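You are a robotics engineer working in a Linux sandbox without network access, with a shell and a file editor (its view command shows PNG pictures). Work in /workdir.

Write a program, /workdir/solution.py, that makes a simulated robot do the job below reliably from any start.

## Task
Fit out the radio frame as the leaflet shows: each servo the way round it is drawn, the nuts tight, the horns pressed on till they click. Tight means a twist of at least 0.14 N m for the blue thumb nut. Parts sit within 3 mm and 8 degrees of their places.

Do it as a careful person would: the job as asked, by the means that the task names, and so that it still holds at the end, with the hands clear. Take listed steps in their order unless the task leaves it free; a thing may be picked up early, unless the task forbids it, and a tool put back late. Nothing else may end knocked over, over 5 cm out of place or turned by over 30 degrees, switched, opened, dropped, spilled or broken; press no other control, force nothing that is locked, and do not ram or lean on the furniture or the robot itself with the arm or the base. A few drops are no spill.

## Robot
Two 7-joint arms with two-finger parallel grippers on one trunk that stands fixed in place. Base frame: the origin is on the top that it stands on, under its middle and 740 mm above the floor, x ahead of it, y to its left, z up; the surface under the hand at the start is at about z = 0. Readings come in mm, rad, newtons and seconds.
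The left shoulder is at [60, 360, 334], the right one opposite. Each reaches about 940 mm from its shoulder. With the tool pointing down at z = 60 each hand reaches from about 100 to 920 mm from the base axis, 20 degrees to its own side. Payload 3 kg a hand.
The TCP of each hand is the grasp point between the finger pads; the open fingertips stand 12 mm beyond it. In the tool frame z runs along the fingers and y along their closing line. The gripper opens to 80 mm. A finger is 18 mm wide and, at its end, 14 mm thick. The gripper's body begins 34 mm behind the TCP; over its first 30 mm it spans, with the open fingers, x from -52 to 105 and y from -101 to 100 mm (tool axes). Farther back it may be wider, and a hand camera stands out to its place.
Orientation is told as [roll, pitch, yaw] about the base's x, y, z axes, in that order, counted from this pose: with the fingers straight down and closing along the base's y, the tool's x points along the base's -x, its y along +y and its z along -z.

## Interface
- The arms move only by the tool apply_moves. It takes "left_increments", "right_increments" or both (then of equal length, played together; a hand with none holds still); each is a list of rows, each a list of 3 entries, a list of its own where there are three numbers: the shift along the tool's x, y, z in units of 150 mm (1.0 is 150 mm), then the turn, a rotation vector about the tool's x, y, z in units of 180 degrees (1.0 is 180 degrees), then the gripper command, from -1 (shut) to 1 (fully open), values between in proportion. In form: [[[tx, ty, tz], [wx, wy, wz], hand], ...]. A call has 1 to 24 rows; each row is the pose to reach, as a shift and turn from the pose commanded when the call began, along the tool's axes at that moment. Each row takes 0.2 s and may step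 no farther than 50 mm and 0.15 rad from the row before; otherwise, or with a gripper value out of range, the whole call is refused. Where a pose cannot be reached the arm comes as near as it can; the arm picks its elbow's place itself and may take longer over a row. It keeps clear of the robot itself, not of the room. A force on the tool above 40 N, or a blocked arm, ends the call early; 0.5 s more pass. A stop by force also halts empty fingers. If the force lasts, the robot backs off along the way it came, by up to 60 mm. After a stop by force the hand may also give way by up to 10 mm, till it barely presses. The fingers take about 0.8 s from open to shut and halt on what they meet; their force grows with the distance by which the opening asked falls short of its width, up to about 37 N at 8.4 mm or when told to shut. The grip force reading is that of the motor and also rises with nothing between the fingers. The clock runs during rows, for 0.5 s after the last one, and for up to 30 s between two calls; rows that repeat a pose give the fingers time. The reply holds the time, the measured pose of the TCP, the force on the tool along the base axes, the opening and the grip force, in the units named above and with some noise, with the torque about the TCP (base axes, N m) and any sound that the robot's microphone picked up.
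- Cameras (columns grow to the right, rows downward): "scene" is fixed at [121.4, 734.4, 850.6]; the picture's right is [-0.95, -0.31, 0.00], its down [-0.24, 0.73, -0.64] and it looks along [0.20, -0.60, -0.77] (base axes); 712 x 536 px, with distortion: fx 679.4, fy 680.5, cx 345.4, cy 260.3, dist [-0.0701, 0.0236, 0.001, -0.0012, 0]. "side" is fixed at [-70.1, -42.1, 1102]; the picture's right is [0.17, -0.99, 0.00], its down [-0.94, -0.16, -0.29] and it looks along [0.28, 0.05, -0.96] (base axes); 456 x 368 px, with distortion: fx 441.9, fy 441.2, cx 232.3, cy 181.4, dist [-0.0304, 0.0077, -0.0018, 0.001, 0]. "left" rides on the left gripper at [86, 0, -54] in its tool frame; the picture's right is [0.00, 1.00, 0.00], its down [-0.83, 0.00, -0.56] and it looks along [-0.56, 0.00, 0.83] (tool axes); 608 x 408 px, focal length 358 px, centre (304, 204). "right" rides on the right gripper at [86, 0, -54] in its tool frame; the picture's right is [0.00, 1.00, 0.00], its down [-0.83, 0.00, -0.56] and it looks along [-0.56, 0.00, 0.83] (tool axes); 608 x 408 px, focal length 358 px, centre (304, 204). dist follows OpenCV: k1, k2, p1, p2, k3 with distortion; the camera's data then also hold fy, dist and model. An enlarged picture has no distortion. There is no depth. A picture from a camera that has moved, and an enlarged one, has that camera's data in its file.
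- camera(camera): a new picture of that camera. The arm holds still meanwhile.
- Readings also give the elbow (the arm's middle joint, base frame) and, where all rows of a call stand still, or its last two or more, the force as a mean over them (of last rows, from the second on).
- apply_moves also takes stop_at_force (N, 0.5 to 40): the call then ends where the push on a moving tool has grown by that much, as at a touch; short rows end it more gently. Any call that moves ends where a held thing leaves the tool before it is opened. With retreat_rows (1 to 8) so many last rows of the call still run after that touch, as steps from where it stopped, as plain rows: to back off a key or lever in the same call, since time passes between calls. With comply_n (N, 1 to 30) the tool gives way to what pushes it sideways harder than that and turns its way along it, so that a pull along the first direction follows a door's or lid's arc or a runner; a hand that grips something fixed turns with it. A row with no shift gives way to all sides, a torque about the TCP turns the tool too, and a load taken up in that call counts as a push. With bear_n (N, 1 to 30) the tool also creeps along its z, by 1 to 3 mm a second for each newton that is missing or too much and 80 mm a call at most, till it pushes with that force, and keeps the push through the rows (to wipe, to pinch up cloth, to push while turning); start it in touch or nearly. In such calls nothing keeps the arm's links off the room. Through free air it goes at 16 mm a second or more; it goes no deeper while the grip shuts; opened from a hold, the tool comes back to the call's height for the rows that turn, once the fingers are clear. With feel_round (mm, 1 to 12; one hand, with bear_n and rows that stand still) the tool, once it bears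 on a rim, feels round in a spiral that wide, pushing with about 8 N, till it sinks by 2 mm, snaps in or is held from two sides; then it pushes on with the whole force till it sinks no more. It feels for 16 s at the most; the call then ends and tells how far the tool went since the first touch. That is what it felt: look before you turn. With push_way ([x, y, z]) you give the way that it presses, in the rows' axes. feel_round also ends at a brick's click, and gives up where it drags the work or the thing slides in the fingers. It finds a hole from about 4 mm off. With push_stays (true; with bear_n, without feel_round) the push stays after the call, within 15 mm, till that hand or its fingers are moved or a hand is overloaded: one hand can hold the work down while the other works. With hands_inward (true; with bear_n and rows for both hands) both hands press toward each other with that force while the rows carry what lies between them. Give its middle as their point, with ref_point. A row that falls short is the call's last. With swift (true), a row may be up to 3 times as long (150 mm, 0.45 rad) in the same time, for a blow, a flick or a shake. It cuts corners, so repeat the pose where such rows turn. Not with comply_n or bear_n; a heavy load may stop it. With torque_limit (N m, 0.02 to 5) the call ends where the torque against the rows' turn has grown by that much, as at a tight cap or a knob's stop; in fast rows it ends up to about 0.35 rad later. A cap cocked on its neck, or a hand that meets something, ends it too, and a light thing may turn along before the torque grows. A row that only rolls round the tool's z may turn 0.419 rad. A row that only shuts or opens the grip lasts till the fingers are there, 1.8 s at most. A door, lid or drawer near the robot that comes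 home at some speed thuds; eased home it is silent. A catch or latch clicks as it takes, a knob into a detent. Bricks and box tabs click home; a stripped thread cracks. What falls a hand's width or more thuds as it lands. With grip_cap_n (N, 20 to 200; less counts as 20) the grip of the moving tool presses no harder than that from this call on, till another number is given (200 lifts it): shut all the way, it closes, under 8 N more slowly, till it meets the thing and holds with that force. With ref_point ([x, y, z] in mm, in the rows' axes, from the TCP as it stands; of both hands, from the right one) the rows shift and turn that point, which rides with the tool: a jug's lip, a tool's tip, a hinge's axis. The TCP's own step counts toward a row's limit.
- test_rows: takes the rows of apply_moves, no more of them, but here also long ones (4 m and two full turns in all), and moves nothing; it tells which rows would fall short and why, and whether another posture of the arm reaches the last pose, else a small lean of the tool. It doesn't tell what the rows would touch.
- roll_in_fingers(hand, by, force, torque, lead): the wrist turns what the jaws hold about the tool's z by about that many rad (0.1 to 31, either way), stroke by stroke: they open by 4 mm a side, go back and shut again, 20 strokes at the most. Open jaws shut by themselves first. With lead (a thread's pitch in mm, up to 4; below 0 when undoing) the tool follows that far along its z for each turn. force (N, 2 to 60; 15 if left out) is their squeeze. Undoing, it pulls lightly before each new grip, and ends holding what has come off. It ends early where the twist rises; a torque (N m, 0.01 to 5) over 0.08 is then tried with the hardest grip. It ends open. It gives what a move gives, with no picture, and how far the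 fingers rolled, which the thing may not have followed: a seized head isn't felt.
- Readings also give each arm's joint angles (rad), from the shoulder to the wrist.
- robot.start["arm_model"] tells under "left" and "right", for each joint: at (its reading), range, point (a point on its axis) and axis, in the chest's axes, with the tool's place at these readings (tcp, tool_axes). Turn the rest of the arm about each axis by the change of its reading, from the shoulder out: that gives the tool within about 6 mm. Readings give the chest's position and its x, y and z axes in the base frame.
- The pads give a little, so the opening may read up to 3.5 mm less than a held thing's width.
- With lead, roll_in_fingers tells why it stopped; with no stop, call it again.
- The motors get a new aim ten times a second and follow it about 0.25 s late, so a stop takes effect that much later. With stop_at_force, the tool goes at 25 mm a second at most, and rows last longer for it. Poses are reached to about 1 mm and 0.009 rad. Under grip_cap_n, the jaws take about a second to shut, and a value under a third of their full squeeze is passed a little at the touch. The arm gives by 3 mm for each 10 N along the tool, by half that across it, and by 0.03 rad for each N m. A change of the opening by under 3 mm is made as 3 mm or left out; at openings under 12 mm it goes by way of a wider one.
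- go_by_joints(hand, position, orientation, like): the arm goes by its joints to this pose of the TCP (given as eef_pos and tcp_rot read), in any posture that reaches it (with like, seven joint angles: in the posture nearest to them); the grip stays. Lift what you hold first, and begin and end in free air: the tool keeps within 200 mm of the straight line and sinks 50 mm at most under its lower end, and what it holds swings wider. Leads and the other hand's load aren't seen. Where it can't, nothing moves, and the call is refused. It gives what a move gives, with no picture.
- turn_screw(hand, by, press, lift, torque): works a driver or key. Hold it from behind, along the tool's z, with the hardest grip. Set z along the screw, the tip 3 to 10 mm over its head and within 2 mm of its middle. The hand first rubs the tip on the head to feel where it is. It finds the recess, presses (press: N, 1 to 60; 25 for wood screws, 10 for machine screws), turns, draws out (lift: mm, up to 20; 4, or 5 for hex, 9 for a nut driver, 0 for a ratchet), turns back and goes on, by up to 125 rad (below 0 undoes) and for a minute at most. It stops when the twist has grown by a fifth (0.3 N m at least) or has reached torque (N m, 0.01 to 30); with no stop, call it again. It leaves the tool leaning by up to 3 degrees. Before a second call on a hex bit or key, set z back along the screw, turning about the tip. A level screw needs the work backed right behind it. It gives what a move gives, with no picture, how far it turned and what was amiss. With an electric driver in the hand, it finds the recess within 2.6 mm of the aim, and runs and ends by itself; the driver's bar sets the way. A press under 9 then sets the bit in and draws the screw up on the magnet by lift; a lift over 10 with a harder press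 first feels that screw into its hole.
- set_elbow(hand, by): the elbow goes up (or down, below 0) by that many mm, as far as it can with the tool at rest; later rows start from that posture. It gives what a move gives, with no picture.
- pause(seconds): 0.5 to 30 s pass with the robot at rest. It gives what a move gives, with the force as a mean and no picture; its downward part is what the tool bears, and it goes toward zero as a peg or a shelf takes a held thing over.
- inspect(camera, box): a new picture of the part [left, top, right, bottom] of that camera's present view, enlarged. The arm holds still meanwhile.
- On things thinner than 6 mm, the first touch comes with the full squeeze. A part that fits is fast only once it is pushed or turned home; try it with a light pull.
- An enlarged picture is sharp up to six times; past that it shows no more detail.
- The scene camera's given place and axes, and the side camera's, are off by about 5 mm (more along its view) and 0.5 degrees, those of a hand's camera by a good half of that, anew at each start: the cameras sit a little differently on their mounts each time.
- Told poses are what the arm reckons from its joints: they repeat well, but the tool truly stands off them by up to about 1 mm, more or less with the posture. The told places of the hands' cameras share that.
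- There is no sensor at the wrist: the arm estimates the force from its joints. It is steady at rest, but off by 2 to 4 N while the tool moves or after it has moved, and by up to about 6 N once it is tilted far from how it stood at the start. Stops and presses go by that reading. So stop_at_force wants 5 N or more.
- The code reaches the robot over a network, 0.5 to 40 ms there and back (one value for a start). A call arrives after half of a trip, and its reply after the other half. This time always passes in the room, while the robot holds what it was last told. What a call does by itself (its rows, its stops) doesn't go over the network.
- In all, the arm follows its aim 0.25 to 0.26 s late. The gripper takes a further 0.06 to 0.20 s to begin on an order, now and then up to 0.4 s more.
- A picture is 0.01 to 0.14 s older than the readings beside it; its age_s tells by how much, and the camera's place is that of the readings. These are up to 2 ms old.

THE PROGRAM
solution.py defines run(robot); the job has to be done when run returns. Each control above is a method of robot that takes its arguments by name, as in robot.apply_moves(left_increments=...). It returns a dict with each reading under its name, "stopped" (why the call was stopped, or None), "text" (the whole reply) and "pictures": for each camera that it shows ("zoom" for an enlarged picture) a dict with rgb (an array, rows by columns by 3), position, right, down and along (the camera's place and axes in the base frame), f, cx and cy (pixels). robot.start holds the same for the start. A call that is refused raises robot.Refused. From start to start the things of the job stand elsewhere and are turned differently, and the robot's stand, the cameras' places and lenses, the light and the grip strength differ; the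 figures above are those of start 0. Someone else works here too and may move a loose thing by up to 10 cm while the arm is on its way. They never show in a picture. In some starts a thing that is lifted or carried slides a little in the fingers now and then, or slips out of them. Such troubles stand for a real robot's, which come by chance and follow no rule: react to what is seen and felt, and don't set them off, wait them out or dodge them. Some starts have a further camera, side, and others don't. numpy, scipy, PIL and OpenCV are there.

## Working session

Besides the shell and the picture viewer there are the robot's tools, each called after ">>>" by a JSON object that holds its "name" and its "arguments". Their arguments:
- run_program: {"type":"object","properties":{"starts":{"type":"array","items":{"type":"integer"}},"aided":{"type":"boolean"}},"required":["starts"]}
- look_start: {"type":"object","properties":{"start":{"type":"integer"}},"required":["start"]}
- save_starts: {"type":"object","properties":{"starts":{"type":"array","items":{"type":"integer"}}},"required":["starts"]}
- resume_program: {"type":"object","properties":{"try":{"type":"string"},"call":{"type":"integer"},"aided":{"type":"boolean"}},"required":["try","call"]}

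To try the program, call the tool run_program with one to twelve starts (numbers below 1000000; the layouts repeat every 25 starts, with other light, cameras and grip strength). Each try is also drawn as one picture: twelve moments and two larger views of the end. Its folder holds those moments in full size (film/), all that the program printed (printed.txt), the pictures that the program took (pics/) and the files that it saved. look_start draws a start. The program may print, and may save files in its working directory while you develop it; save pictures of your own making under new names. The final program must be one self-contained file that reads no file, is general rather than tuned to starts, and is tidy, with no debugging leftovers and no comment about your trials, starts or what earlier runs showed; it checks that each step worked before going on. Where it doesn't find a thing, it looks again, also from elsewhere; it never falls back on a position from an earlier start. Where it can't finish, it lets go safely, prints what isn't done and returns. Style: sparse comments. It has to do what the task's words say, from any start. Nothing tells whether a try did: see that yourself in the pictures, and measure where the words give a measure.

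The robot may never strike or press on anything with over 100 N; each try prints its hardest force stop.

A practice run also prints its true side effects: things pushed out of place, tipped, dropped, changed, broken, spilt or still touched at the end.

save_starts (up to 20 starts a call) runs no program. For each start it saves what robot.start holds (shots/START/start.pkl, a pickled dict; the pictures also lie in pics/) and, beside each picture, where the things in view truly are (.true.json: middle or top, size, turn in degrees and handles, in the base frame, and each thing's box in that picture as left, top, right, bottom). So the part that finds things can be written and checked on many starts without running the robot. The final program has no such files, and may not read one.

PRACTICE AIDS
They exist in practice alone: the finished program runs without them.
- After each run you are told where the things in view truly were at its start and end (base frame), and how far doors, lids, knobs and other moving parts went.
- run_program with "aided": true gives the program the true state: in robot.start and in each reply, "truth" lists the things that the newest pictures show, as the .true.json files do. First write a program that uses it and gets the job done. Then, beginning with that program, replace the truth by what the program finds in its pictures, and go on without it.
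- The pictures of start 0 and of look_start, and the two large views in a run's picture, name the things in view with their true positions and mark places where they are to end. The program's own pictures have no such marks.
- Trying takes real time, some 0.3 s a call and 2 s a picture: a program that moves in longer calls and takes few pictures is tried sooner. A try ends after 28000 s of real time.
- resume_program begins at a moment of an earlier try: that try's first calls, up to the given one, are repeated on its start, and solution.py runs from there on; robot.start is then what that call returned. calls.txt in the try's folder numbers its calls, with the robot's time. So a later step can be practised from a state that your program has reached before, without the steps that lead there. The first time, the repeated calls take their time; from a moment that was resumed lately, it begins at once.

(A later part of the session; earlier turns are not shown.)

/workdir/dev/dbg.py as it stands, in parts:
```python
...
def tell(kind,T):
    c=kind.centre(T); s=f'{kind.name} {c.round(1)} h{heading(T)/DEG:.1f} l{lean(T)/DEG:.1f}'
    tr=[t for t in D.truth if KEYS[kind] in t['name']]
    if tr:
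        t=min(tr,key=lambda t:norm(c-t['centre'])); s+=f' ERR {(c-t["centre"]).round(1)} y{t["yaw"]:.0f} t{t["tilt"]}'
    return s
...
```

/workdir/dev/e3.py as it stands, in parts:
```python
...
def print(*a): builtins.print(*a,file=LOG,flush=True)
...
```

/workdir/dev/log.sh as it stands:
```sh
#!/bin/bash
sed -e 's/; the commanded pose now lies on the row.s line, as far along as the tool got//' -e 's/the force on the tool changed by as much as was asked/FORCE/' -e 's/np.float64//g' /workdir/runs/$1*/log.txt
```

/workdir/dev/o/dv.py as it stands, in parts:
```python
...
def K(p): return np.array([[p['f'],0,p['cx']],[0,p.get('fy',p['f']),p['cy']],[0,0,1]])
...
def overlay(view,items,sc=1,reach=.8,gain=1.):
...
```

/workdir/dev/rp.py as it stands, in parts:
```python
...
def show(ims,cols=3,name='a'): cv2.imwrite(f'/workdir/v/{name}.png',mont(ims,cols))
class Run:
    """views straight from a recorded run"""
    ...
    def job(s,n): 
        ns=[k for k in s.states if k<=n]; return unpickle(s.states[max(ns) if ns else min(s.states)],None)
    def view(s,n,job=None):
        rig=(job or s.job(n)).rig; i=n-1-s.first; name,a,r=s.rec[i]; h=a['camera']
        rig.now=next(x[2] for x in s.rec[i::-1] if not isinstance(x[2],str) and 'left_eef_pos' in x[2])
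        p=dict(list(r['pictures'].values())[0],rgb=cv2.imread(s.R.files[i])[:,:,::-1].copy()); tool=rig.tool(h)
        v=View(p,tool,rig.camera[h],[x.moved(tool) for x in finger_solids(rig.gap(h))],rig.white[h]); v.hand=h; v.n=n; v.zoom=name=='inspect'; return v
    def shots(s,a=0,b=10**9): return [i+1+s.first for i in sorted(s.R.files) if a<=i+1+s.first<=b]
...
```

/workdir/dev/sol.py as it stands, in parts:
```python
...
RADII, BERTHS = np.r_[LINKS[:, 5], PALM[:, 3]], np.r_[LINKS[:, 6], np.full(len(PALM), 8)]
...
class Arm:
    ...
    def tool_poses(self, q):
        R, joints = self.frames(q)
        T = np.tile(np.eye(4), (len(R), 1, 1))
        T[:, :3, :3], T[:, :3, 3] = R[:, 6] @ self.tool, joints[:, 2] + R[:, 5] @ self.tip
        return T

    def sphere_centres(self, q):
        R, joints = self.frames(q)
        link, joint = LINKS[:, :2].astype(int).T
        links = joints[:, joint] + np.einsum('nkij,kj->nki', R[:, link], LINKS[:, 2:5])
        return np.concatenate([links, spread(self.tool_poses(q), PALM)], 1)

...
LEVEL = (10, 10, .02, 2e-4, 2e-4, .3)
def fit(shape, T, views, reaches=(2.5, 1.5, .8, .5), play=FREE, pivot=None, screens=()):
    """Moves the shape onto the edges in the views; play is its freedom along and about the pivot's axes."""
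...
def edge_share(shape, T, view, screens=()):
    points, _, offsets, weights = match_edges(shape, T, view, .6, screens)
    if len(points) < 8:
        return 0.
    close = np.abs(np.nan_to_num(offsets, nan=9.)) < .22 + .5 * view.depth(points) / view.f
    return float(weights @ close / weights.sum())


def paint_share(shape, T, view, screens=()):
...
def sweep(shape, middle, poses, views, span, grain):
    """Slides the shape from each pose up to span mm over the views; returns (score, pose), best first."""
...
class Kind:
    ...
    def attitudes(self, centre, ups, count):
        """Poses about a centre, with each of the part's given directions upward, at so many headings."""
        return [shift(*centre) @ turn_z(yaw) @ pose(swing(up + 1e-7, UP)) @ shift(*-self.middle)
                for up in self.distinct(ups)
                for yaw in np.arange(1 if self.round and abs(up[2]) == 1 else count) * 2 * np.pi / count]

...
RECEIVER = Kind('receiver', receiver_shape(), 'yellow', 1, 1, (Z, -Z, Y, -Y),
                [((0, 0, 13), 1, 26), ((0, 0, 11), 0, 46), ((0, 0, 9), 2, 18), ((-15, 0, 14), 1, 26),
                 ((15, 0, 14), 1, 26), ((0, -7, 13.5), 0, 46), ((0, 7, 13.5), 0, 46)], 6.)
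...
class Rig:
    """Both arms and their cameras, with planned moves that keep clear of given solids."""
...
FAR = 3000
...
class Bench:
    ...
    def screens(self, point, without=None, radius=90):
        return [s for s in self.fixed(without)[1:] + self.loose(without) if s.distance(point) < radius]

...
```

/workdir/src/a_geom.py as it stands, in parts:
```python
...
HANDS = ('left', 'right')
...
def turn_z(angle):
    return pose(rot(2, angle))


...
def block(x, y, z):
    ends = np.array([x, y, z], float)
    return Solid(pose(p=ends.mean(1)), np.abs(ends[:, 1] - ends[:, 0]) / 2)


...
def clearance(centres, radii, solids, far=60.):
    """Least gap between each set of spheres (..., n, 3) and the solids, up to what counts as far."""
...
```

```bash
cd /workdir; cat src/c_vision.py
```

```text
# ---------------------------------------------------------------- pictures and shape fitting

# For each colour: its hue and the spread of it in degrees, its least and its greatest saturation.
HUES = {'grey': (0, 400, -1, .22), 'green': (118, 42, .14, 9), 'blue': (180, 22, .5, 9), 'red': (-22, 24, .55, 9),
        'yellow': (22, 13, .55, 9), 'wood': (8, 22, .15, .7), 'purple': (-105, 35, .22, 9),
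        'lime': (98, 19, .2, 9)}
PAINTS = list(HUES) + ['ink']


def ramp(value, low, high):
    return np.clip((value - low) / (high - low), 0, 1)


def hue_and_saturation(rgb):
    r, g, b = np.moveaxis(np.log(rgb + 8), -1, 0)
    u, v = (r - b) / 2 ** .5, (2 * g - r - b) / 6 ** .5
    return np.arctan2(v, u), np.hypot(u, v)


def tints(rgb):
    """How much each pixel is of each colour, from 0 to 1."""
    hue, saturation = hue_and_saturation(rgb)
    return {name: ramp(np.abs(wrap(hue - middle * DEG)), 1.25 * spread * DEG, .75 * spread * DEG)
            * ramp(saturation, low - .2 * abs(low), low + .2 * abs(low)) * ramp(saturation, 1.25 * high, .75 * high)
            for name, (middle, spread, low, high) in HUES.items()}


def white_of(views):
    """The colour that grey things have in these views."""
    pixels, white = np.vstack([view.blurred(2)[::4, ::4].reshape(-1, 3) for view in views]), np.array([1.07, 1.04, .89])
    for limit in (.22, .18, .14, .1):
        saturation = hue_and_saturation(pixels / white)[1]
        white = np.median(pixels[saturation <= max(limit, np.percentile(saturation, 10))], 0)
        white /= white.mean()
    return white


def camera_pose(picture):
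    axes = np.array([picture[key] for key in ('right', 'down', 'along')], float).T
    return pose(Rotation.from_matrix(axes).as_matrix(), picture['position'])


def sample(image, uv):
    flat = uv.reshape(-1, 2).astype(np.float32)
    grid = np.pad(flat, ((0, -len(flat) % 512 + 512), (0, 0))).reshape(-1, 512, 2)
    values = cv2.remap(image, grid, None, cv2.INTER_LINEAR, borderMode=cv2.BORDER_REPLICATE)
    return values.reshape((-1,) + image.shape[2:])[:len(flat)].reshape(uv.shape[:-1] + image.shape[2:])


class View:
    """A hand camera's picture, with its pose and the solids that may stand in its way."""

    def __init__(self, picture, tool, camera, screens=(), white=(1., 1., 1.)):
        self.tool, self.T = tool, tool @ camera
        self.rgb = np.asarray(picture['rgb'], np.float32) / np.float32(white)
        self.f = picture['f']
        self.centre = np.array([picture['cx'], picture['cy']]) - .5
        self.size = np.array(self.rgb.shape[1::-1])
        self.screens = list(screens)
        self.cache = {}

    @property
    def eye(self):
        return self.T[:3, 3]

    def depth(self, points):
        return np.maximum((points - self.eye) @ self.T[:3, 2], 1.)

    def project(self, points):
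        return (points - self.eye) @ self.T[:3, :2] * (self.f / self.depth(points))[..., None] + self.centre

    def inside(self, uv, margin=2):
        return np.all((uv >= margin) & (uv <= self.size - 1 - margin), -1)

    def sees(self, points, screens=()):
        seen = self.inside(self.project(points))
        for solid in itertools.chain(self.screens, screens):
            seen &= ~solid.hides(points, self.eye, -.3)
        return seen

    def rays(self, uv):
        return unit((np.asarray(uv, float) - self.centre) / self.f @ self.T[:3, :2].T + self.T[:3, 2])

    def on_level(self, uv, z):
        ray = self.rays(uv)
        return self.eye + ray * ((z - self.eye[2]) / np.minimum(ray[..., 2], -1e-3))[..., None]

    def blurred(self, sigma):
        sigma = max(.75, round(sigma * 2) / 2)
        if sigma not in self.cache:
            self.cache[sigma] = cv2.GaussianBlur(self.rgb, (0, 0), sigma)
        return self.cache[sigma]

    def reduced(self, scale):
        """A smaller copy of the picture, the places of its pixels, and which of them are not screened."""
        small = cv2.resize(self.rgb, None, fx=scale, fy=scale, interpolation=cv2.INTER_AREA)
        uv = (np.indices(small.shape[:2])[::-1].transpose(1, 2, 0) + .5) / scale - .5
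        return small, uv, ~self.covered(uv, self.screens, 2.)

    def covered(self, uv, solids, grow):
        far, mask = self.eye + 3000 * self.rays(uv).reshape(-1, 3), np.zeros(uv.shape[:-1], bool)
        for solid in solids:
            mask |= solid.hides(far, self.eye, grow).reshape(mask.shape)
        return mask

    def cues(self, scale):
        """Reduced maps of the edges in eight directions, followed by those of the paints."""
        small, _, shown = self.reduced(scale)
        gx, gy = (cv2.Sobel(np.sqrt(small + 10), -1, *order) / 8 for order in ((1, 0), (0, 1)))
        whole, maps = np.hypot(norm(gx), norm(gy)) + 1e-6, []
        for angle in np.arange(8) * np.pi / 8:
            across = norm(gx * np.cos(angle) + gy * np.sin(angle))
            edges = across ** 2 / (across ** 2 + .06) * (across / whole) ** 6
            maps.append(np.where(shown, cv2.GaussianBlur(edges, (0, 0), .9), .15))
        maps += [np.where(shown, cv2.dilate(tint, np.ones((3, 3))), .4) for tint in tints(small).values()]
        return np.array(maps + [np.ones_like(whole)], np.float32)

    def blobs(self, distance, masks):
        """Pixels round which a colour stands out, strongest first, for each colour."""
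        grain = 3.
        small, uv, shown = self.reduced(min(1., distance / self.f / grain))
        shown &= ~self.covered(uv, masks, 3.)
        ground = cv2.medianBlur(np.clip(small, 0, 255).astype(np.uint8), 33).astype(np.float32)
        maps, light = tints(small), np.log((small.mean(2) + 8) / (ground.mean(2) + 8))
        contrast = np.maximum(ramp(light, -.08, -.3), (1 - tints(ground)['grey']) * ramp(light, .55, .35))
        maps['black'] = np.maximum(maps['grey'] * contrast, maps['purple'])
        maps['white'] = maps['grey'] * ramp(light, .08, .3)
        found = {}
        for name, tint in maps.items():
            tint = (tint * shown).astype(np.float32)
            heap = cv2.GaussianBlur(tint, (0, 0), 8 / grain) - .5 * cv2.GaussianBlur(tint, (0, 0), 25 / grain)
            peaks = (heap > .2) & (heap == cv2.dilate(heap, np.ones((13, 13))))
            found[name] = uv[peaks][np.argsort(-heap[peaks])]
        return found


class Shape:
    """What a thing looks like: samples of its edges and its paint, and the solids that it fills."""

    def __init__(self, spacing=1.5):
        self.spacing = spacing
        self.edges, self.paint = np.zeros((0, 14)), np.zeros((0, 7))
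        self.rods, self.solids, self.slack = [], [], []

    def edge(self, points, tangent, face_a, face_b, rounding=0., crease=1.):
        columns = [np.broadcast_to(np.asarray(v, float), points.shape) for v in (points, tangent, face_a, face_b)]
        columns[1:] = map(unit, columns[1:])
        self.edges = np.vstack([self.edges, np.hstack(columns + [np.tile((rounding, crease), (len(points), 1))])])

    def line(self, a, b, face_a, face_b, rounding=0., crease=1.):
        a, b = np.array(a, float), np.array(b, float)
        n = max(2, int(norm(b - a) / self.spacing))
        self.edge(a + np.outer((np.arange(n) + .75) / (n + .5), b - a), b - a, face_a, face_b, rounding, crease)

    def outline(self, corners, face):
        for a, b in zip(corners, np.roll(corners, 1, 0)):
            self.line(a, b, face, face)

    def coat(self, colour, points, faces):
        points = np.array(points, float).reshape(-1, 3)
        rows = np.c_[points, np.broadcast_to(faces, points.shape), np.full(len(points), PAINTS.index(colour))]
        self.paint = np.vstack([self.paint, rows])

    def strip(self, area):
        self.paint = self.paint[area.distance(self.paint[:, :3]) > .8]

    def patch(self, colour, x, y, z, face):
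        """Paints over a flat rectangle, given by two spans and a level."""
        area = block(*(np.broadcast_to(span, 2) for span in (x, y, z)))
        self.strip(area)
        inner = np.maximum(area.half - self.spacing, 0)
        ticks = [np.linspace(-h, h, int(np.ceil(h / (1.6 * self.spacing))) + 1) for h in inner]
        self.coat(colour, area.T[:3, 3] + list(itertools.product(*ticks)), face)

    def panel(self, colour, x, y, z, face):
        self.patch(colour, x, y, z, face)
        corners = np.array(list(itertools.product(*map(np.atleast_1d, (x, y, z)))), float)
        self.outline(corners[[0, 1, 3, 2]], face)

    def fill(self, solid, slack=.3):
        self.solids.append(solid)
        self.slack.append(slack)

    def box(self, colour, x, y, z, rounding=0., crease=.3):
        solid = block(x, y, z)
        self.fill(solid, .3 + .32 * rounding)
        core, axes = solid.half - rounding, np.eye(3)
        for i, sa, sb in itertools.product(range(3), (-1, 1), (-1, 1)):
            a, b = sa * axes[i - 1], sb * axes[i - 2]
            middle = solid.T[:3, 3] + (a + b) * core
            self.line(middle - axes[i] * core, middle + axes[i] * core, a, b, rounding, crease)
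        for i, end in itertools.product(range(3), (0, 1)):
            spans = [span[end] if k == i else span for k, span in enumerate((x, y, z))]
            self.patch(colour, *spans, (2 * end - 1) * axes[i])

    def spokes(self, radius):
        angles = np.linspace(0, 2 * np.pi, max(20, int(2 * np.pi * radius / self.spacing)), endpoint=False)
        return rot(2, angles)[:, :, 0]

    def ring(self, centre, radius, face_a=(0, 1), face_b=None, crease=1.):
        """A circular edge between two faces, each given by its radial and axial normal."""
        out = self.spokes(radius)
        faces = [out * face[0] + UP * face[1] for face in (face_a, face_b or face_a)]
        self.edge(np.array(centre) + radius * out, np.cross(UP, out), *faces, 0., crease)

    def drum(self, colour, x, y, radius, z, chamfer=0., crease=.3):
        self.fill(post(x, y, radius, z), .3 + .5 * chamfer)
        out = self.spokes(radius)[::4]
        self.coat(colour, (x, y, np.mean(z)) + radius * out, out)
        self.rods.append((x, y, radius, z[0] + chamfer, z[1] - chamfer))
        for level, way in zip(z, (-1, 1)):
            self.coat(colour, (x, y, level) + .6 * radius * out, way * UP)
            if chamfer:
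                self.ring((x, y, level), radius - chamfer, (0, way), (1, way), crease)
                self.ring((x, y, level - way * chamfer), radius, (1, 0), (1, way), crease)
            else:
                self.ring((x, y, level), radius, (0, way), (1, 0), crease)

    def placed(self, T):
        return [solid.moved(T) for solid in self.solids]

    def open_to(self, points, eye):
        free = np.ones(len(points), bool)
        for solid, slack in zip(self.solids, self.slack):
            free &= ~solid.hides(points, eye, -slack)
        return free

    def contours(self, eye):
        """Points, tangents and weights of the edges that show from the eye, in the shape's axes."""
        points, tangents, face_a, face_b = self.edges[:, :12].reshape(-1, 4, 3).transpose(1, 0, 2)
        sight = unit(eye - points)
        front_a, front_b = np.sum(face_a * sight, 1), np.sum(face_b * sight, 1)
        rim = (front_a > 0) != (front_b > 0)
        across = unit(np.cross(sight, tangents))
        across *= np.sign(np.sum(across * (face_a + face_b), 1))[:, None]
        points = points + self.edges[:, 12:13] * np.where(rim[:, None], across, unit(face_a + face_b))
        weights = np.where(rim, 1., self.edges[:, 13] * (np.minimum(front_a, front_b) > .12))
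        rows = [np.c_[points, tangents, weights][weights > 0]]
        for x, y, radius, low, high in self.rods:
            to_eye = eye[:2] - (x, y)
            if norm(to_eye) > 1.5 * radius:
                for side in (-1, 1):
                    angle = np.arctan2(to_eye[1], to_eye[0]) + side * np.arccos(radius / norm(to_eye))
                    levels = np.linspace(low, high, int((high - low) / self.spacing) + 4)[1:-1]
                    rows.append([(x + radius * np.cos(angle), y + radius * np.sin(angle), z, 0, 0, 1, 1)
                                 for z in levels])
        rows = np.vstack(rows)
        rows = rows[self.open_to(rows[:, :3], eye)]
        return rows[:, :3], rows[:, 3:6], rows[:, 6]

    def colours(self, eye):
        """Points, colour numbers and weights of the paint that shows from the eye."""
        rows = self.paint[np.sum(self.paint[:, 3:6] * unit(eye - self.paint[:, :3]), 1) > .3]
        rows = rows[self.open_to(rows[:, :3], eye)]
        numbers = rows[:, 6].astype(int)
        return rows[:, :3], numbers, np.bincount(numbers)[numbers] ** -.6


def match_edges(shape, T, view, reach, screens=()):
    """Looks across each modelled edge, up to reach mm, for the edge in the picture.

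    Returns the points, the unit directions of search, the offsets found (nan for none) and weights.
    """
    points, tangents, weights = shape.contours(carry(inv(T), view.eye))
    points, tangents = carry(T, points), tangents @ T[:3, :3].T
    seen = view.sees(points, screens)
    points, tangents, weights = points[seen], tangents[seen], weights[seen]
    if not len(points):
        return points, points, weights, weights
    across = np.cross(unit(view.eye - points), tangents)
    weights, across = weights * norm(across), unit(across)
    pixel = float(np.median(view.depth(points))) / view.f
    step = max(reach / 9, .6 * pixel)
    n = int(np.clip(np.ceil(reach / step), 3, 9)) + 2
    offsets = np.arange(-n, n + 1) * step
    probes = (points[:, None, None] + offsets[:, None, None] * across[:, None, None]
              + np.linspace(-.4, .4, 5)[:, None] * shape.spacing * tangents[:, None, None])
    profile = sample(view.blurred(.6 * step / pixel), view.project(probes)).mean(2)
    slope = norm(profile[:, 2:] - profile[:, :-2])
    left, mid, right = slope[:, :-2], slope[:, 1:-1], slope[:, 2:]
    offsets, contrast = offsets[2:-2], mid / np.sqrt(profile[:, 2:-2].mean(2) + 10)
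    merit = np.where((mid >= left) & (mid >= right) & (contrast > .5),
                     np.minimum(contrast, 4.) * np.exp(-(offsets / offsets[-1]) ** 2), 0)
    rows, best = np.arange(len(points)), merit.argmax(1)
    left, mid, right = left[rows, best], mid[rows, best], right[rows, best]
    found = offsets[best] + step * .5 * (left - right) / np.minimum(left + right - 2 * mid, -1e-6)
    return points, across, np.where(merit[rows, best] > 0, found, np.nan), weights


def robust_step(J, offsets, weights, reach, stiffness, gone):
    step = np.zeros(len(gone))
    for scale in reach * np.array([1, .7, .5, .35, .25, .25]):
        w = 6 * weights / (1 + ((offsets - J @ step) / scale) ** 2) ** 2
        step = np.linalg.solve(J.T * w @ J + stiffness, J.T @ (w * offsets) - stiffness @ gone)
    return step


FREE = (10, 10, 10, .3, .3, .3)
LEVEL = (10, 10, .02, 2e-4, 2e-4, .3)


def fit(shape, T, views, reaches=(2.5, 1.5, .8, .5), play=FREE, pivot=None, screens=()):
    """Moves the shape onto the edges in the views; play is its freedom along and about the pivot's axes."""
    pivot = shift(*T[:3, 3]) if pivot is None else pivot
    local, d, stiffness = inv(pivot) @ T, np.zeros(6), np.diag(1 / np.square(play))
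    for reach in reaches:
        points, across, offsets, weights = (np.concatenate(c) for c in zip(
            *(match_edges(shape, T, view, reach, screens) for view in views)))
        ok = np.isfinite(offsets)
        if ok.sum() < 8:
            break
        lever, across = carry(inv(pivot), points[ok]) - d[:3], across[ok] @ pivot[:3, :3]
        d += robust_step(np.c_[across, np.cross(lever, across)], offsets[ok], weights[ok], reach, stiffness, d)
        T = pivot @ twist(d) @ local
    return T


def edge_share(shape, T, view, screens=()):
    points, _, offsets, weights = match_edges(shape, T, view, .6, screens)
    if len(points) < 8:
        return 0.
    close = np.abs(np.nan_to_num(offsets, nan=9.)) < .22 + .5 * view.depth(points) / view.f
    return float(weights @ close / weights.sum())


def paint_share(shape, T, view, screens=()):
    points, numbers, weights = shape.colours(carry(inv(T), view.eye))
    points = carry(T, points)
    weights = weights * view.sees(points, screens)
    rgb = sample(view.blurred(1.5), view.project(points))
    ink = ramp(rgb.sum(1) / (np.percentile(rgb.sum(1), 75) + 1), .85, .6)
    found = np.choose(numbers, [*tints(rgb).values(), ink])
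    return float((weights @ found + 1e-3) / (weights.sum() + 1e-3))


def likeness(shape, T, views, screens=()):
    """How well the shape explains the views, from 0 to 1."""
    scores = [edge_share(shape, T, view, screens) * paint_share(shape, T, view, screens) for view in views]
    return float(np.mean(scores))


def sweep(shape, middle, poses, views, span, grain):
    """Slides the shape from each pose up to span mm over the views; returns (score, pose), best first."""
    centres = np.array([carry(T, middle) for T in poses])
    scores, lines = np.ones(len(poses)), []
    for view in views:
        scale = min(1., float(np.median(view.depth(centres))) / view.f / grain)
        n = int(np.ceil(span * view.f * scale / np.median(view.depth(centres))))
        maps = np.pad(view.cues(scale), ((0, 0), (2 * n, 2 * n), (2 * n, 2 * n)), constant_values=.15)
        windows = np.lib.stride_tricks.sliding_window_view(maps, (2 * n + 1, 2 * n + 1), (1, 2))

        def gather(layers, points, weights):
            cells = np.rint((view.project(points) + .5) * scale - .5).astype(int) + n
            u, v = np.clip(cells, 0, np.array(windows.shape[2:0:-1]) - 1).T
            return np.tensordot(np.float32(weights / weights.sum()), windows[layers, v, u], 1) if len(u) else 1.

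        moves = []
        for k, T in enumerate(poses):
            eye = carry(inv(T), view.eye)
            points, tangents, weights = (column[::2] for column in shape.contours(eye))
            way = view.project(carry(T, points + tangents)) - view.project(carry(T, points))
            layers = np.rint(np.arctan2(way[:, 1], way[:, 0]) * 8 / np.pi + 4).astype(int) % 8
            heat = gather(layers, carry(T, points), weights)
            points, numbers, weights = shape.colours(eye)
            heat = heat * gather(8 + numbers, carry(T, points), weights)
            scores[k] *= heat.max() ** (1 / len(views))
            moves.append(np.unravel_index(heat.argmax(), heat.shape)[::-1])
        lines.append((view.eye, view.rays(view.project(centres) + (np.array(moves) - n) / scale)))
    planes = [(np.eye(3) - rays[:, :, None] * rays[:, None], eye) for eye, rays in lines]
    A = sum(P for P, _ in planes) + 1e-3 * np.outer(UP, UP)
    moved = np.linalg.solve(A, (sum(P @ eye for P, eye in planes) + 1e-3 * centres * UP)[..., None])[..., 0]
    scores /= 1 + sum(norm(np.einsum('nij,nj->ni', P, moved - eye)) for P, eye in planes) ** 2 / 100
    return [(scores[k], shift(*moved[k] - centres[k]) @ poses[k]) for k in np.argsort(-scores)]


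def footprint(views, colour, level):
    """Level pose of the largest patch of a colour in the views, with y along its length."""
    grid = np.stack(np.meshgrid(np.arange(0, 700, 3.), np.arange(-720, 720, 3.), [level], indexing='ij'), -1)[:, :, 0]
    seen = [view.sees(grid.reshape(-1, 3)).reshape(grid.shape[:2]) for view in views]
    votes = [tints(sample(view.blurred(1), view.project(grid)))[colour] for view in views]
    mask = np.uint8(np.sum(np.multiply(votes, seen), 0) > .5 * np.sum(seen, 0))
    mask = cv2.morphologyEx(mask, cv2.MORPH_CLOSE, np.ones((4, 4)))
    count, labels, stats, _ = cv2.connectedComponentsWithStats(cv2.morphologyEx(mask, cv2.MORPH_OPEN, np.ones((5, 5))))
    for label in 1 + np.argsort(-stats[1:, cv2.CC_STAT_AREA])[:3]:
        (x, y), (a, b), angle = cv2.minAreaRect(np.float32(grid[labels == label][:, :2]))
        yield shift(x, y, level) @ turn_z((angle + 90 * (a > b)) * DEG)


def calibrate(shape, T, views, reaches):
    """Finds a camera's mount and the pose of a level shape together, from views taken all round it."""
    mount, start = inv(views[0].tool) @ views[0].T, T
    d = np.zeros(12 + 3 * len(views))
    for reach in reaches:
        play = np.r_[3, 3, 3, .006, .006, .006, 10, 10, .3, 1e-3, 1e-3, .1, [.2 if reach < 2 else .005] * 3 * len(views)]
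        J, offsets, weights = [], [], []
        for k, view in enumerate(views):
            own = slice(12 + 3 * k, 15 + 3 * k)
            points, across, found, weight = match_edges(shape, shift(*d[own]) @ T, view, reach)
            rows, axes, ok = np.zeros((len(points), len(d))), view.T[:3, :3], np.isfinite(found)
            rows[:, :6] = -np.c_[across @ axes, np.cross(points - view.eye, across) @ axes]
            rows[:, 6:12], rows[:, own] = np.c_[across, np.cross(points - T[:3, 3], across)], across
            J, offsets, weights = J + [rows[ok]], np.r_[offsets, found[ok]], np.r_[weights, weight[ok]]
        d += robust_step(np.vstack(J), offsets, weights, reach, np.diag(play ** -2.), d)
        T = shift(*start[:3, 3]) @ twist(d[6:12]) @ pose(start[:3, :3])
        for view in views:
            view.T = view.tool @ mount @ twist(d[:6])
    return mount @ twist(d[:6]), T
```

```bash
cd /workdir/dev; cat dv.py; cat p4.py; cat > t1.py <<'E'
from rp import *
R=Run('025_start41'); rig=Rig(types.SimpleNamespace(start=R.R.start))
for hand in HANDS:
  arm=rig.arms[hand]
  for q1 in (.2,.8):
    for q4 in (2.82,2.7,2.6,2.46):
        q=np.array([q1,-1.1,0,q4,0,4.24-q4,0]); c=arm.sphere_centres(q)[0]; T=arm.tool_poses(q)[0]
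        hi=c[:,2]+RADII>700
        print(hand,q1,q4,T[:3,3].round(),'maxx above700',(c[hi,0]+RADII[hi]).max().round() if hi.any() else None,'top',(c[:,2]+RADII).max().round(), [clearance(c,RADII,[block((x,FAR),(-FAR,FAR),(z,FAR))]).round() for x,z in((300,700),(310,725),(350,700))])
E
python t1.py
```

```text
import numpy as np, cv2, json, pickle, glob
from mont import mont
def load(path):
    p=json.load(open(path+'.json')); p={k:(np.array(v,float) if isinstance(v,list) else v) for k,v in p.items()}
    p['rgb']=cv2.imread(path+'.png')[:,:,::-1].copy(); return p
def start(s): return pickle.load(open(f'/workdir/shots/{s}/start.pkl','rb'))
def K(p): return np.array([[p['f'],0,p['cx']],[0,p.get('fy',p['f']),p['cy']],[0,0,1]])
def A(p): return np.array([p['right'],p['down'],p['along']])
def proj(p,X):
    X=(np.atleast_2d(np.array(X,float))-p['position'])@A(p).T
    return cv2.projectPoints(X,np.zeros(3),np.zeros(3),K(p),p.get('dist',np.zeros(5)))[0].reshape(-1,2)
def ray(p,uv):
    n=cv2.undistortPoints(np.array(uv,float).reshape(-1,1,2),K(p),p.get('dist',np.zeros(5))).reshape(-1,2)
    d=np.c_[n,np.ones(len(n))]@A(p); return d/np.linalg.norm(d,axis=1)[:,None]
def onplane(p,uv,val,ax=2):
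    d=ray(p,uv); return p['position']+d*((val-p['position'][ax])/d[:,ax])[:,None]
def truth(s):
    T={}
    for f in glob.glob(f'/workdir/shots/{s%25}/pics/*.true.json'):
        for t in json.load(open(f))['things']: T[(t['name'],tuple(t['centre']))]=t
    return [T[k] for k in sorted(T)]
def drawbox(im,p,lo,hi,sc=1,off=(0,0),col=(0,0,255)):
    C=np.array([[x,y,z] for x in (lo[0],hi[0]) for y in (lo[1],hi[1]) for z in (lo[2],hi[2])],float)
    u=((proj(p,C)-off)*sc).astype(int)
    for i in range(8):
        for b in (1,2,4):
            if not i&b: cv2.line(im,tuple(map(int,u[i])),tuple(map(int,u[i|b])),col,1,cv2.LINE_AA)
def ortho(p,x,y,z,res,grid=10,org=(0,0),T=np.eye(4)):
    xs=np.arange(x[1],x[0],-res); ys=np.arange(y[1],y[0],-res)
    X,Y=np.meshgrid(xs,ys,indexing='ij'); P=np.stack([X+org[0],Y+org[1],0*X+z],-1).reshape(-1,3)@T[:3,:3].T+T[:3,3]
    if isinstance(p,dict): u=proj(p,P); rgb=p['rgb']
    else: u=p.project(P); rgb=p.rgb
    u=u.reshape(X.shape+(2,)).astype(np.float32)
    im=cv2.remap(np.ascontiguousarray(rgb[:,:,::-1]),u[...,0],u[...,1],cv2.INTER_CUBIC)
    for gx in np.arange(np.ceil(x[0]/grid)*grid,x[1],grid):
        r=int(round((x[1]-gx)/res)); cv2.putText(im,f'{gx:.0f}',(0,r+4),0,0.4,(255,255,0),1)
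        for gy in np.arange(np.ceil(y[0]/grid)*grid,y[1],grid):
            c=int(round((y[1]-gy)/res)); cv2.circle(im,(c,r),1,(255,0,255),-1)
    for gy in np.arange(np.ceil(y[0]/grid)*grid,y[1],grid):
        cv2.putText(im,f'{gy:.0f}',(int((y[1]-gy)/res)-12,10),0,0.35,(255,255,0),1)
    return im
def overlay(view,items,sc=1,reach=.8,gain=1.):
    import sol as S
    im=cv2.resize(np.clip(view.rgb[:,:,::-1]*gain,0,255).astype(np.uint8),None,fx=sc,fy=sc,interpolation=cv2.INTER_CUBIC)
    for it in items:
        shape,T=it[:2]
        p,a,o,w=S.match_edges(shape,T,view,reach,it[2] if len(it)>2 else ())
        for P,A_,O,W in zip(p,a,o,w):
            u=(view.project(P)+.5)*sc-.5
            col=(0,0,255) if not np.isfinite(O) else (0,255,0) if abs(O)<.3 else (0,200,255)
            cv2.circle(im,(int(u[0]*16),int(u[1]*16)),16 if W>.5 else 10,col,-1,cv2.LINE_AA,4)
    return im[::-1,::-1].copy()
# hard kinds only; n>=25 -> random layouts
from p1 import *
import traceback
def apply_moves(s,**k):
    for h in HANDS:
        if h+'_increments' in k:
            a,w,g=k[h+'_increments'][-1]; rig=s.rig; T=rig.aim[h]@twist(np.r_[np.array(a)*150,np.array(w)*np.pi]); q=rig.arms[h].postures(T,.01)
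            s.go_by_joints(h,T[:3,3],q[norm(q-rig.joints(h)).argmin()],Rotation.from_matrix((T@DOWN)[:3,:3]).as_euler('xyz'))
    return s.st
Fake.apply_moves=apply_moves
_i=Rig.__init__
def init(s,r): r.rig=s; _i(s,r)
Rig.__init__=init
def shuffle(job,n):
    b=job.bench; rng=np.random.default_rng(n); x,y=b.mat[:2,3]
    R={SERVO:((-260,-20),(-50,490)),RECEIVER:((-135,165),(-385,-130)),WEIGHT:((0,205),(60,430)),BATTERY:((-150,140),(-380,-150))}
    ps=[p for p in b.parts if p.kind in R]; b.parts=[p for p in b.parts if p.kind not in R]
    for p in ps:
        K=p.kind
        while 1:
            c=np.r_[x+rng.uniform(*R[K][0]),y+rng.uniform(*R[K][1]),20]
            T=shift(*c)@turn_z(rng.uniform(0,6.28))@turn_x(np.pi/2*(rng.random()<(.25 if K is SERVO else .1))*rng.choice([-1,1]))@shift(*-K.middle)
            T=shift(z=9*(abs(c[0]-x)<140 and abs(c[1]-y)<370)-K.bottom(T))@T; P=carry(T,K.skin[::5,:3])
            if (min(s.distance(P).min() for s in b.loose()+b.fixed()[2:])>22 and min(norm((c-a.shoulder)[:2]) for a in job.rig.arms.values())>115 and MAT.moved(b.mat).distance(P).min()>-.5): break
        p.T=K.tidy(T); b.parts.append(p)
def prepare(n):
    job,tr=setup(n%25); b=job.bench
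    L=[t for t in tr if 'leaf' in t['name']][0]['centre']; b.leaflet=[block((-2,299),(-212,212),(-130,2)).moved(shift(L[0]-96,L[1])@SHEET)]
    if n>=25: shuffle(job,n)
    return job
class V: pass
def do(job,kind,seat):
    rig,b=job.rig,job.bench; part=job.choose(kind,seat); w=f'({part.centre[0]:.0f},{part.centre[1]:.0f},{heading(part.T)/DEG:.0f}{"L"*int(part.T[2,2]<.5)})'; job.w=w
    for i in range(6):
        vs=[]
        for _ in range(2):
            h=b.vantage(part.centre,max(195,160+kind.radius),(34,44,24,10,55),HANDS,unlike=vs,without=part); v=V(); v.T=rig.tool(h)@rig.camera[h]; vs.append(v)
        m=plan(b,part,seat,1); m=m if m and m.cost<8 else plan(b,part,seat)
        if not m: w+='NONE'; break
        g=min(rig.arm_gaps(m.hand,q[None],[],rig.parked[other(m.hand)])[1][0] for q in (m.take_posture,m.leave_posture))
        w+=f'{m.hand[0].upper()}{m.width:.0f}/{180-lean(m.take_tool)/DEG:.0f}/{180-lean(m.leave_tool)/DEG:.0f}({m.cost:.0f}{f"!{g:.0f}"*int(g<15)})'; job.w=w
        b.go(m.hand,m.take_posture); skin=kind.skin[::len(kind.skin)//40]; rig.load[m.hand]=np.c_[carry(inv(m.take_tool)@part.T,skin[:,:3]),skin[:,3]+2]
        b.go(m.hand,m.leave_posture); rig.load[m.hand]=NO_LOAD; part.T=m.target
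        if m.final: break
    part.T=b.frame@seat; part.seat=seat
    return w if 'NONE' in w or '!' in w or i else ''
if __name__=='__main__':
  for n in map(int,sys.argv[1:]):
    t0=time.time(); out=[]
    try:
        job=prepare(n); b=job.bench
        for kind,seat in job.steps():
            if kind in (BAR,NUT,HORN):
                part=[p for p in b.parts if p.kind is kind and p.seat is None][0]
                b.stands+=[s.moved(shift(*part.centre[:2],STAND_TOP)@turn_z(heading(part.T))) for s in (PEG if kind.round else RACKS)]
                part.T,part.seat=b.frame@seat,seat
            else:
                w=do(job,kind,seat); out+=[kind.name[:2]+w]*bool(w)
    except Trouble as e: out.append('TROUBLE '+job.w+str(e)+traceback.format_exc().split('\n')[5])
    print(n,f'{time.time()-t0:.0f}s',b.mat[:2,3],' '.join(out),flush=True)
left 0.2 2.82 [291. 313. 369.] maxx above700 None top 671.0 [np.float64(42.0), np.float64(60.0), np.float64(60.0)]
left 0.2 2.7 [286. 314. 416.] maxx above700 331.0 top 706.0 [np.float64(-2.0), np.float64(24.0), np.float64(31.0)]
left 0.2 2.6 [277. 316. 454.] maxx above700 322.0 top 744.0 [np.float64(-22.0), np.float64(-2.0), np.float64(28.0)]
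left 0.2 2.46 [258. 320. 505.] maxx above700 304.0 top 795.0 [np.float64(-4.0), np.float64(6.0), np.float64(46.0)]
left 0.8 2.82 [224. 191. 369.] maxx above700 None top 671.0 [np.float64(60.0), np.float64(60.0), np.float64(60.0)]
left 0.8 2.7 [220. 195. 416.] maxx above700 267.0 top 706.0 [np.float64(44.0), np.float64(60.0), np.float64(60.0)]
left 0.8 2.6 [214. 201. 454.] maxx above700 262.0 top 744.0 [np.float64(40.0), np.float64(54.0), np.float64(60.0)]
left 0.8 2.46 [201. 215. 505.] maxx above700 249.0 top 795.0 [np.float64(51.0), np.float64(60.0), np.float64(60.0)]
right 0.2 2.82 [ 291. -313.  369.] maxx above700 None top 671.0 [np.float64(42.0), np.float64(60.0), np.float64(60.0)]
right 0.2 2.7 [ 286. -314.  416.] maxx above700 331.0 top 706.0 [np.float64(-2.0), np.float64(24.0), np.float64(31.0)]
right 0.2 2.6 [ 277. -316.  454.] maxx above700 322.0 top 744.0 [np.float64(-22.0), np.float64(-2.0), np.float64(28.0)]
right 0.2 2.46 [ 258. -320.  505.] maxx above700 304.0 top 795.0 [np.float64(-4.0), np.float64(6.0), np.float64(46.0)]
right 0.8 2.82 [ 224. -191.  369.] maxx above700 None top 671.0 [np.float64(60.0), np.float64(60.0), np.float64(60.0)]
right 0.8 2.7 [ 220. -195.  416.] maxx above700 267.0 top 706.0 [np.float64(44.0), np.float64(60.0), np.float64(60.0)]
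right 0.8 2.6 [ 214. -201.  454.] maxx above700 260.0 top 744.0 [np.float64(40.0), np.float64(54.0), np.float64(60.0)]
right 0.8 2.46 [ 201. -215.  505.] maxx above700 247.0 top 795.0 [np.float64(53.0), np.float64(60.0), np.float64(60.0)]
```

```bash
cd /workdir/dev; ./log.sh 025_start28 | grep -n -i "receiver" | cut -c1-200; ./log.sh 025_start28 | grep -n -i "scan\|bar" | cut -c1-200;  ./log.sh 025_start30 | grep -n -i "scan\|bar" | cut -c1-200
```

```text
17:[73 89]   rec 1  0.86 receiver [ 445.3 -250.3   18. ] h51.6 l0.0 ERR [-0.7  0.7  0. ] y-38 t0
91:[227 317] ===== receiver [   0. -140.    0.] real 483 cpu 56
92:[231 322]   rec 2  0.69 receiver [ 446.3 -250.9   18. ] h-128.4 l0.0 ERR [0.3 0.1 0. ] y-38 t0
96:[240 338]   sight receiver [ 445.6 -251.2   18. ] h-128.3 l0.0 ERR [-0.4 -0.2  0. ] y-38 t0 d [-0.7  -0.26  0.  ] e0.86 k0.70
97:[245 344]   sight receiver [ 445.2 -251.5   18. ] h-128.4 l0.0 ERR [-0.8 -0.5  0. ] y-38 t0 d [-0.4  -0.34  0.  ] e0.81 k0.59
104:[256 359]   letgo receiver [ 270.5 -267.5   55.9] h0.1 l0.1 ERR [ 0.5 -0.5 -0.1] y90 t0
105:[260 363]   sight receiver [ 270.3 -267.2   55.9] h0.2 l0.2 ERR [ 0.3 -0.2 -0.1] y90 t0 d [-0.18  0.29  0.01] e0.97 k0.84
11:[67 89]   rec 1  0.88 clamp bar [384.9 -99.2  27.3] h89.7 l4.1 ERR [-0.1  0.8  2.3] y-90 t0
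12:[68 89]   rec 1  0.94 clamp bar [ 384.9 -100.    25. ] h-90.0 l0.0 ERR [-0.1 -0.  -0. ] y-90 t0
29:[85 89] scan right False [ 384.  -160.3  336.1] missing ['servo', 'clamp bar', 'servo horn']
30:[88 103]   rec 1  0.62 clamp bar [425.5 -83.7  40.2] h90.3 l20.2 ERR [-4.5 16.3 15.2] y-90 t0
33:[94 103] scan right False [275.3 118.1 324.4] missing ['servo', 'servo horn']
34:[104 110] scan right False [ 336.  -354.8  335.8] missing ['servo', 'servo horn']
37:[108 117] scan right False [293.1 227.6 336.3] missing []
9:[66 94]   rec 1  0.90 clamp bar [ 384.6 -149.    21.8] h90.6 l5.6 ERR [-0.4  1.  -3.2] y-90 t0
10:[67 94]   rec 1  0.90 clamp bar [ 384.4 -149.    21.9] h90.5 l5.6 ERR [-0.6  1.  -3.1] y-90 t0
25:[84 94] scan right False [ 380.7 -208.   334.3] missing ['servo', 'clamp bar', 'servo horn', 'nose weight']
26:[87 105]   rec 1  0.98 clamp bar [ 384.1 -150.4   25. ] h89.9 l0.0 ERR [-0.9 -0.4 -0. ] y-90 t0
27:[88 105]   rec 1  0.68 clamp bar [ 386.7 -144.    22.1] h-89.1 l3.8 ERR [ 1.7  6.  -2.9] y-90 t0
32:[95 105] scan right False [149.3 -66.1 322.8] missing ['servo', 'clamp bar', 'nose weight']
33:[98 113]   rec 1  0.90 clamp bar [ 384.5 -146.    21.7] h90.5 l6.8 ERR [-0.5  4.  -3.3] y-90 t0
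34:[99 113]   rec 1  0.91 clamp bar [ 384.5 -146.4   22.6] h90.3 l7.0 ERR [-0.5  3.6 -2.4] y-90 t0
35:[104 113] scan right False [ 363.9 -467.7  334.4] missing ['servo', 'clamp bar', 'nose weight']
40:[110 121] scan right False [365.1 172.7 334.9] missing ['clamp bar']
41:[112 126] scan right False [ 191.6 -147.7  334.3] missing ['clamp bar']
42:[114 128] scan right False [ 416.4 -642.9  334.4] missing ['clamp bar']
43:[116 130] scan right False [ 197.  -642.9  334.9] missing ['clamp bar']
44:[120 139] scan right False [479.  338.8 335.4] missing ['clamp bar']
45:[122 142] scan right False [255.4 352.7 334.7] missing ['clamp bar']
46:[126 147]   rec 1  0.63 clamp bar [ 432.7 -139.4   19. ] h89.2 l4.2 ERR [ 2.7 10.6 -6. ] y-90 t0
47:[126 147]   rec 1 T 0.49 clamp bar [ 432.7 -130.6   22.6] h-119.5 l47.2 ERR [ 2.7 19.4 -2.4] y-90 t0
48:[126 147] scan right True [ 290.3 -120.4  226. ] missing []
```

```bash
cd /workdir/dev; cat > t2.py <<'E'
from rp import *
R=Run('025_start28'); job=R.job(227); b=job.bench
print(R.shots(227,261))
vs=[R.view(n,job) for n in R.shots(227,231)]
part=[p for p in b.parts if p.kind is RECEIVER][0]; K=RECEIVER
sc=b.screens(part.centre,part)
for f in (0,np.pi):
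    T=fit(K.shape,part.T@turn_z(f),vs,play=LEVEL,screens=sc); print([(round(edge_share(K.shape,T,v,sc),2),round(paint_share(K.shape,T,v,sc),2)) for v in vs])
poses=K.attitudes(part.centre,K.ups,int(np.clip(2.2*K.radius/1.4,16,144)))
for s,T in sweep(K.shape,K.middle,poses,vs,20,1.4)[:14]: print(round(s,3),S.tell(K,T))
ims=[overlay(v,[(K.shape,part.T)]) for v in vs]
R=Run('025_start30'); job=R.job(100); print(R.shots(60,70))
for n in R.shots(64,67)[-3:]+R.shots(86,86): ims.append(overlay(R.view(n,job),[]))
show(ims)
E
python t2.py
```

```text
[227, 229, 231, 240, 245, 248, 249, 253, 254, 260]
[(0.0, 1.0), (0.99, 0.75), (0.67, 0.94)]
[(0.0, 1.0), (0.95, 0.86), (0.67, 0.86)]
0.095 receiver [ 455.8 -238.5   -1.9] h175.6 l0.0
0.091 receiver [ 446.  -256.5   24.8] h-125.1 l180.0
0.089 receiver [ 447.5 -257.6   24.2] h-122.9 l90.0
0.085 receiver [ 446.2 -256.2   25.2] h50.5 l180.0
0.084 receiver [ 445.4 -243.3    9.9] h-131.7 l0.0
0.083 receiver [ 447.5 -257.6   24.2] h52.7 l90.0
0.082 receiver [ 445.4 -243.3    9.9] h52.7 l0.0
0.082 receiver [ 445.4 -243.3    9.9] h-122.9 l0.0
0.078 receiver [ 446.5 -256.6   24.1] h-133.9 l180.0
0.078 receiver [ 445.5 -243.     9. ] h61.5 l0.0
0.076 receiver [ 445.7 -256.9   25. ] h-114.1 l90.0
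0.075 receiver [ 446.8 -257.7   25.7] h-107.6 l180.0
0.075 receiver [ 444.2 -242.7    9.9] h-114.1 l0.0
0.074 receiver [ 447.1 -257.    24.7] h-142.7 l180.0
[60, 62, 63, 65, 66, 67, 68, 69, 70]
```

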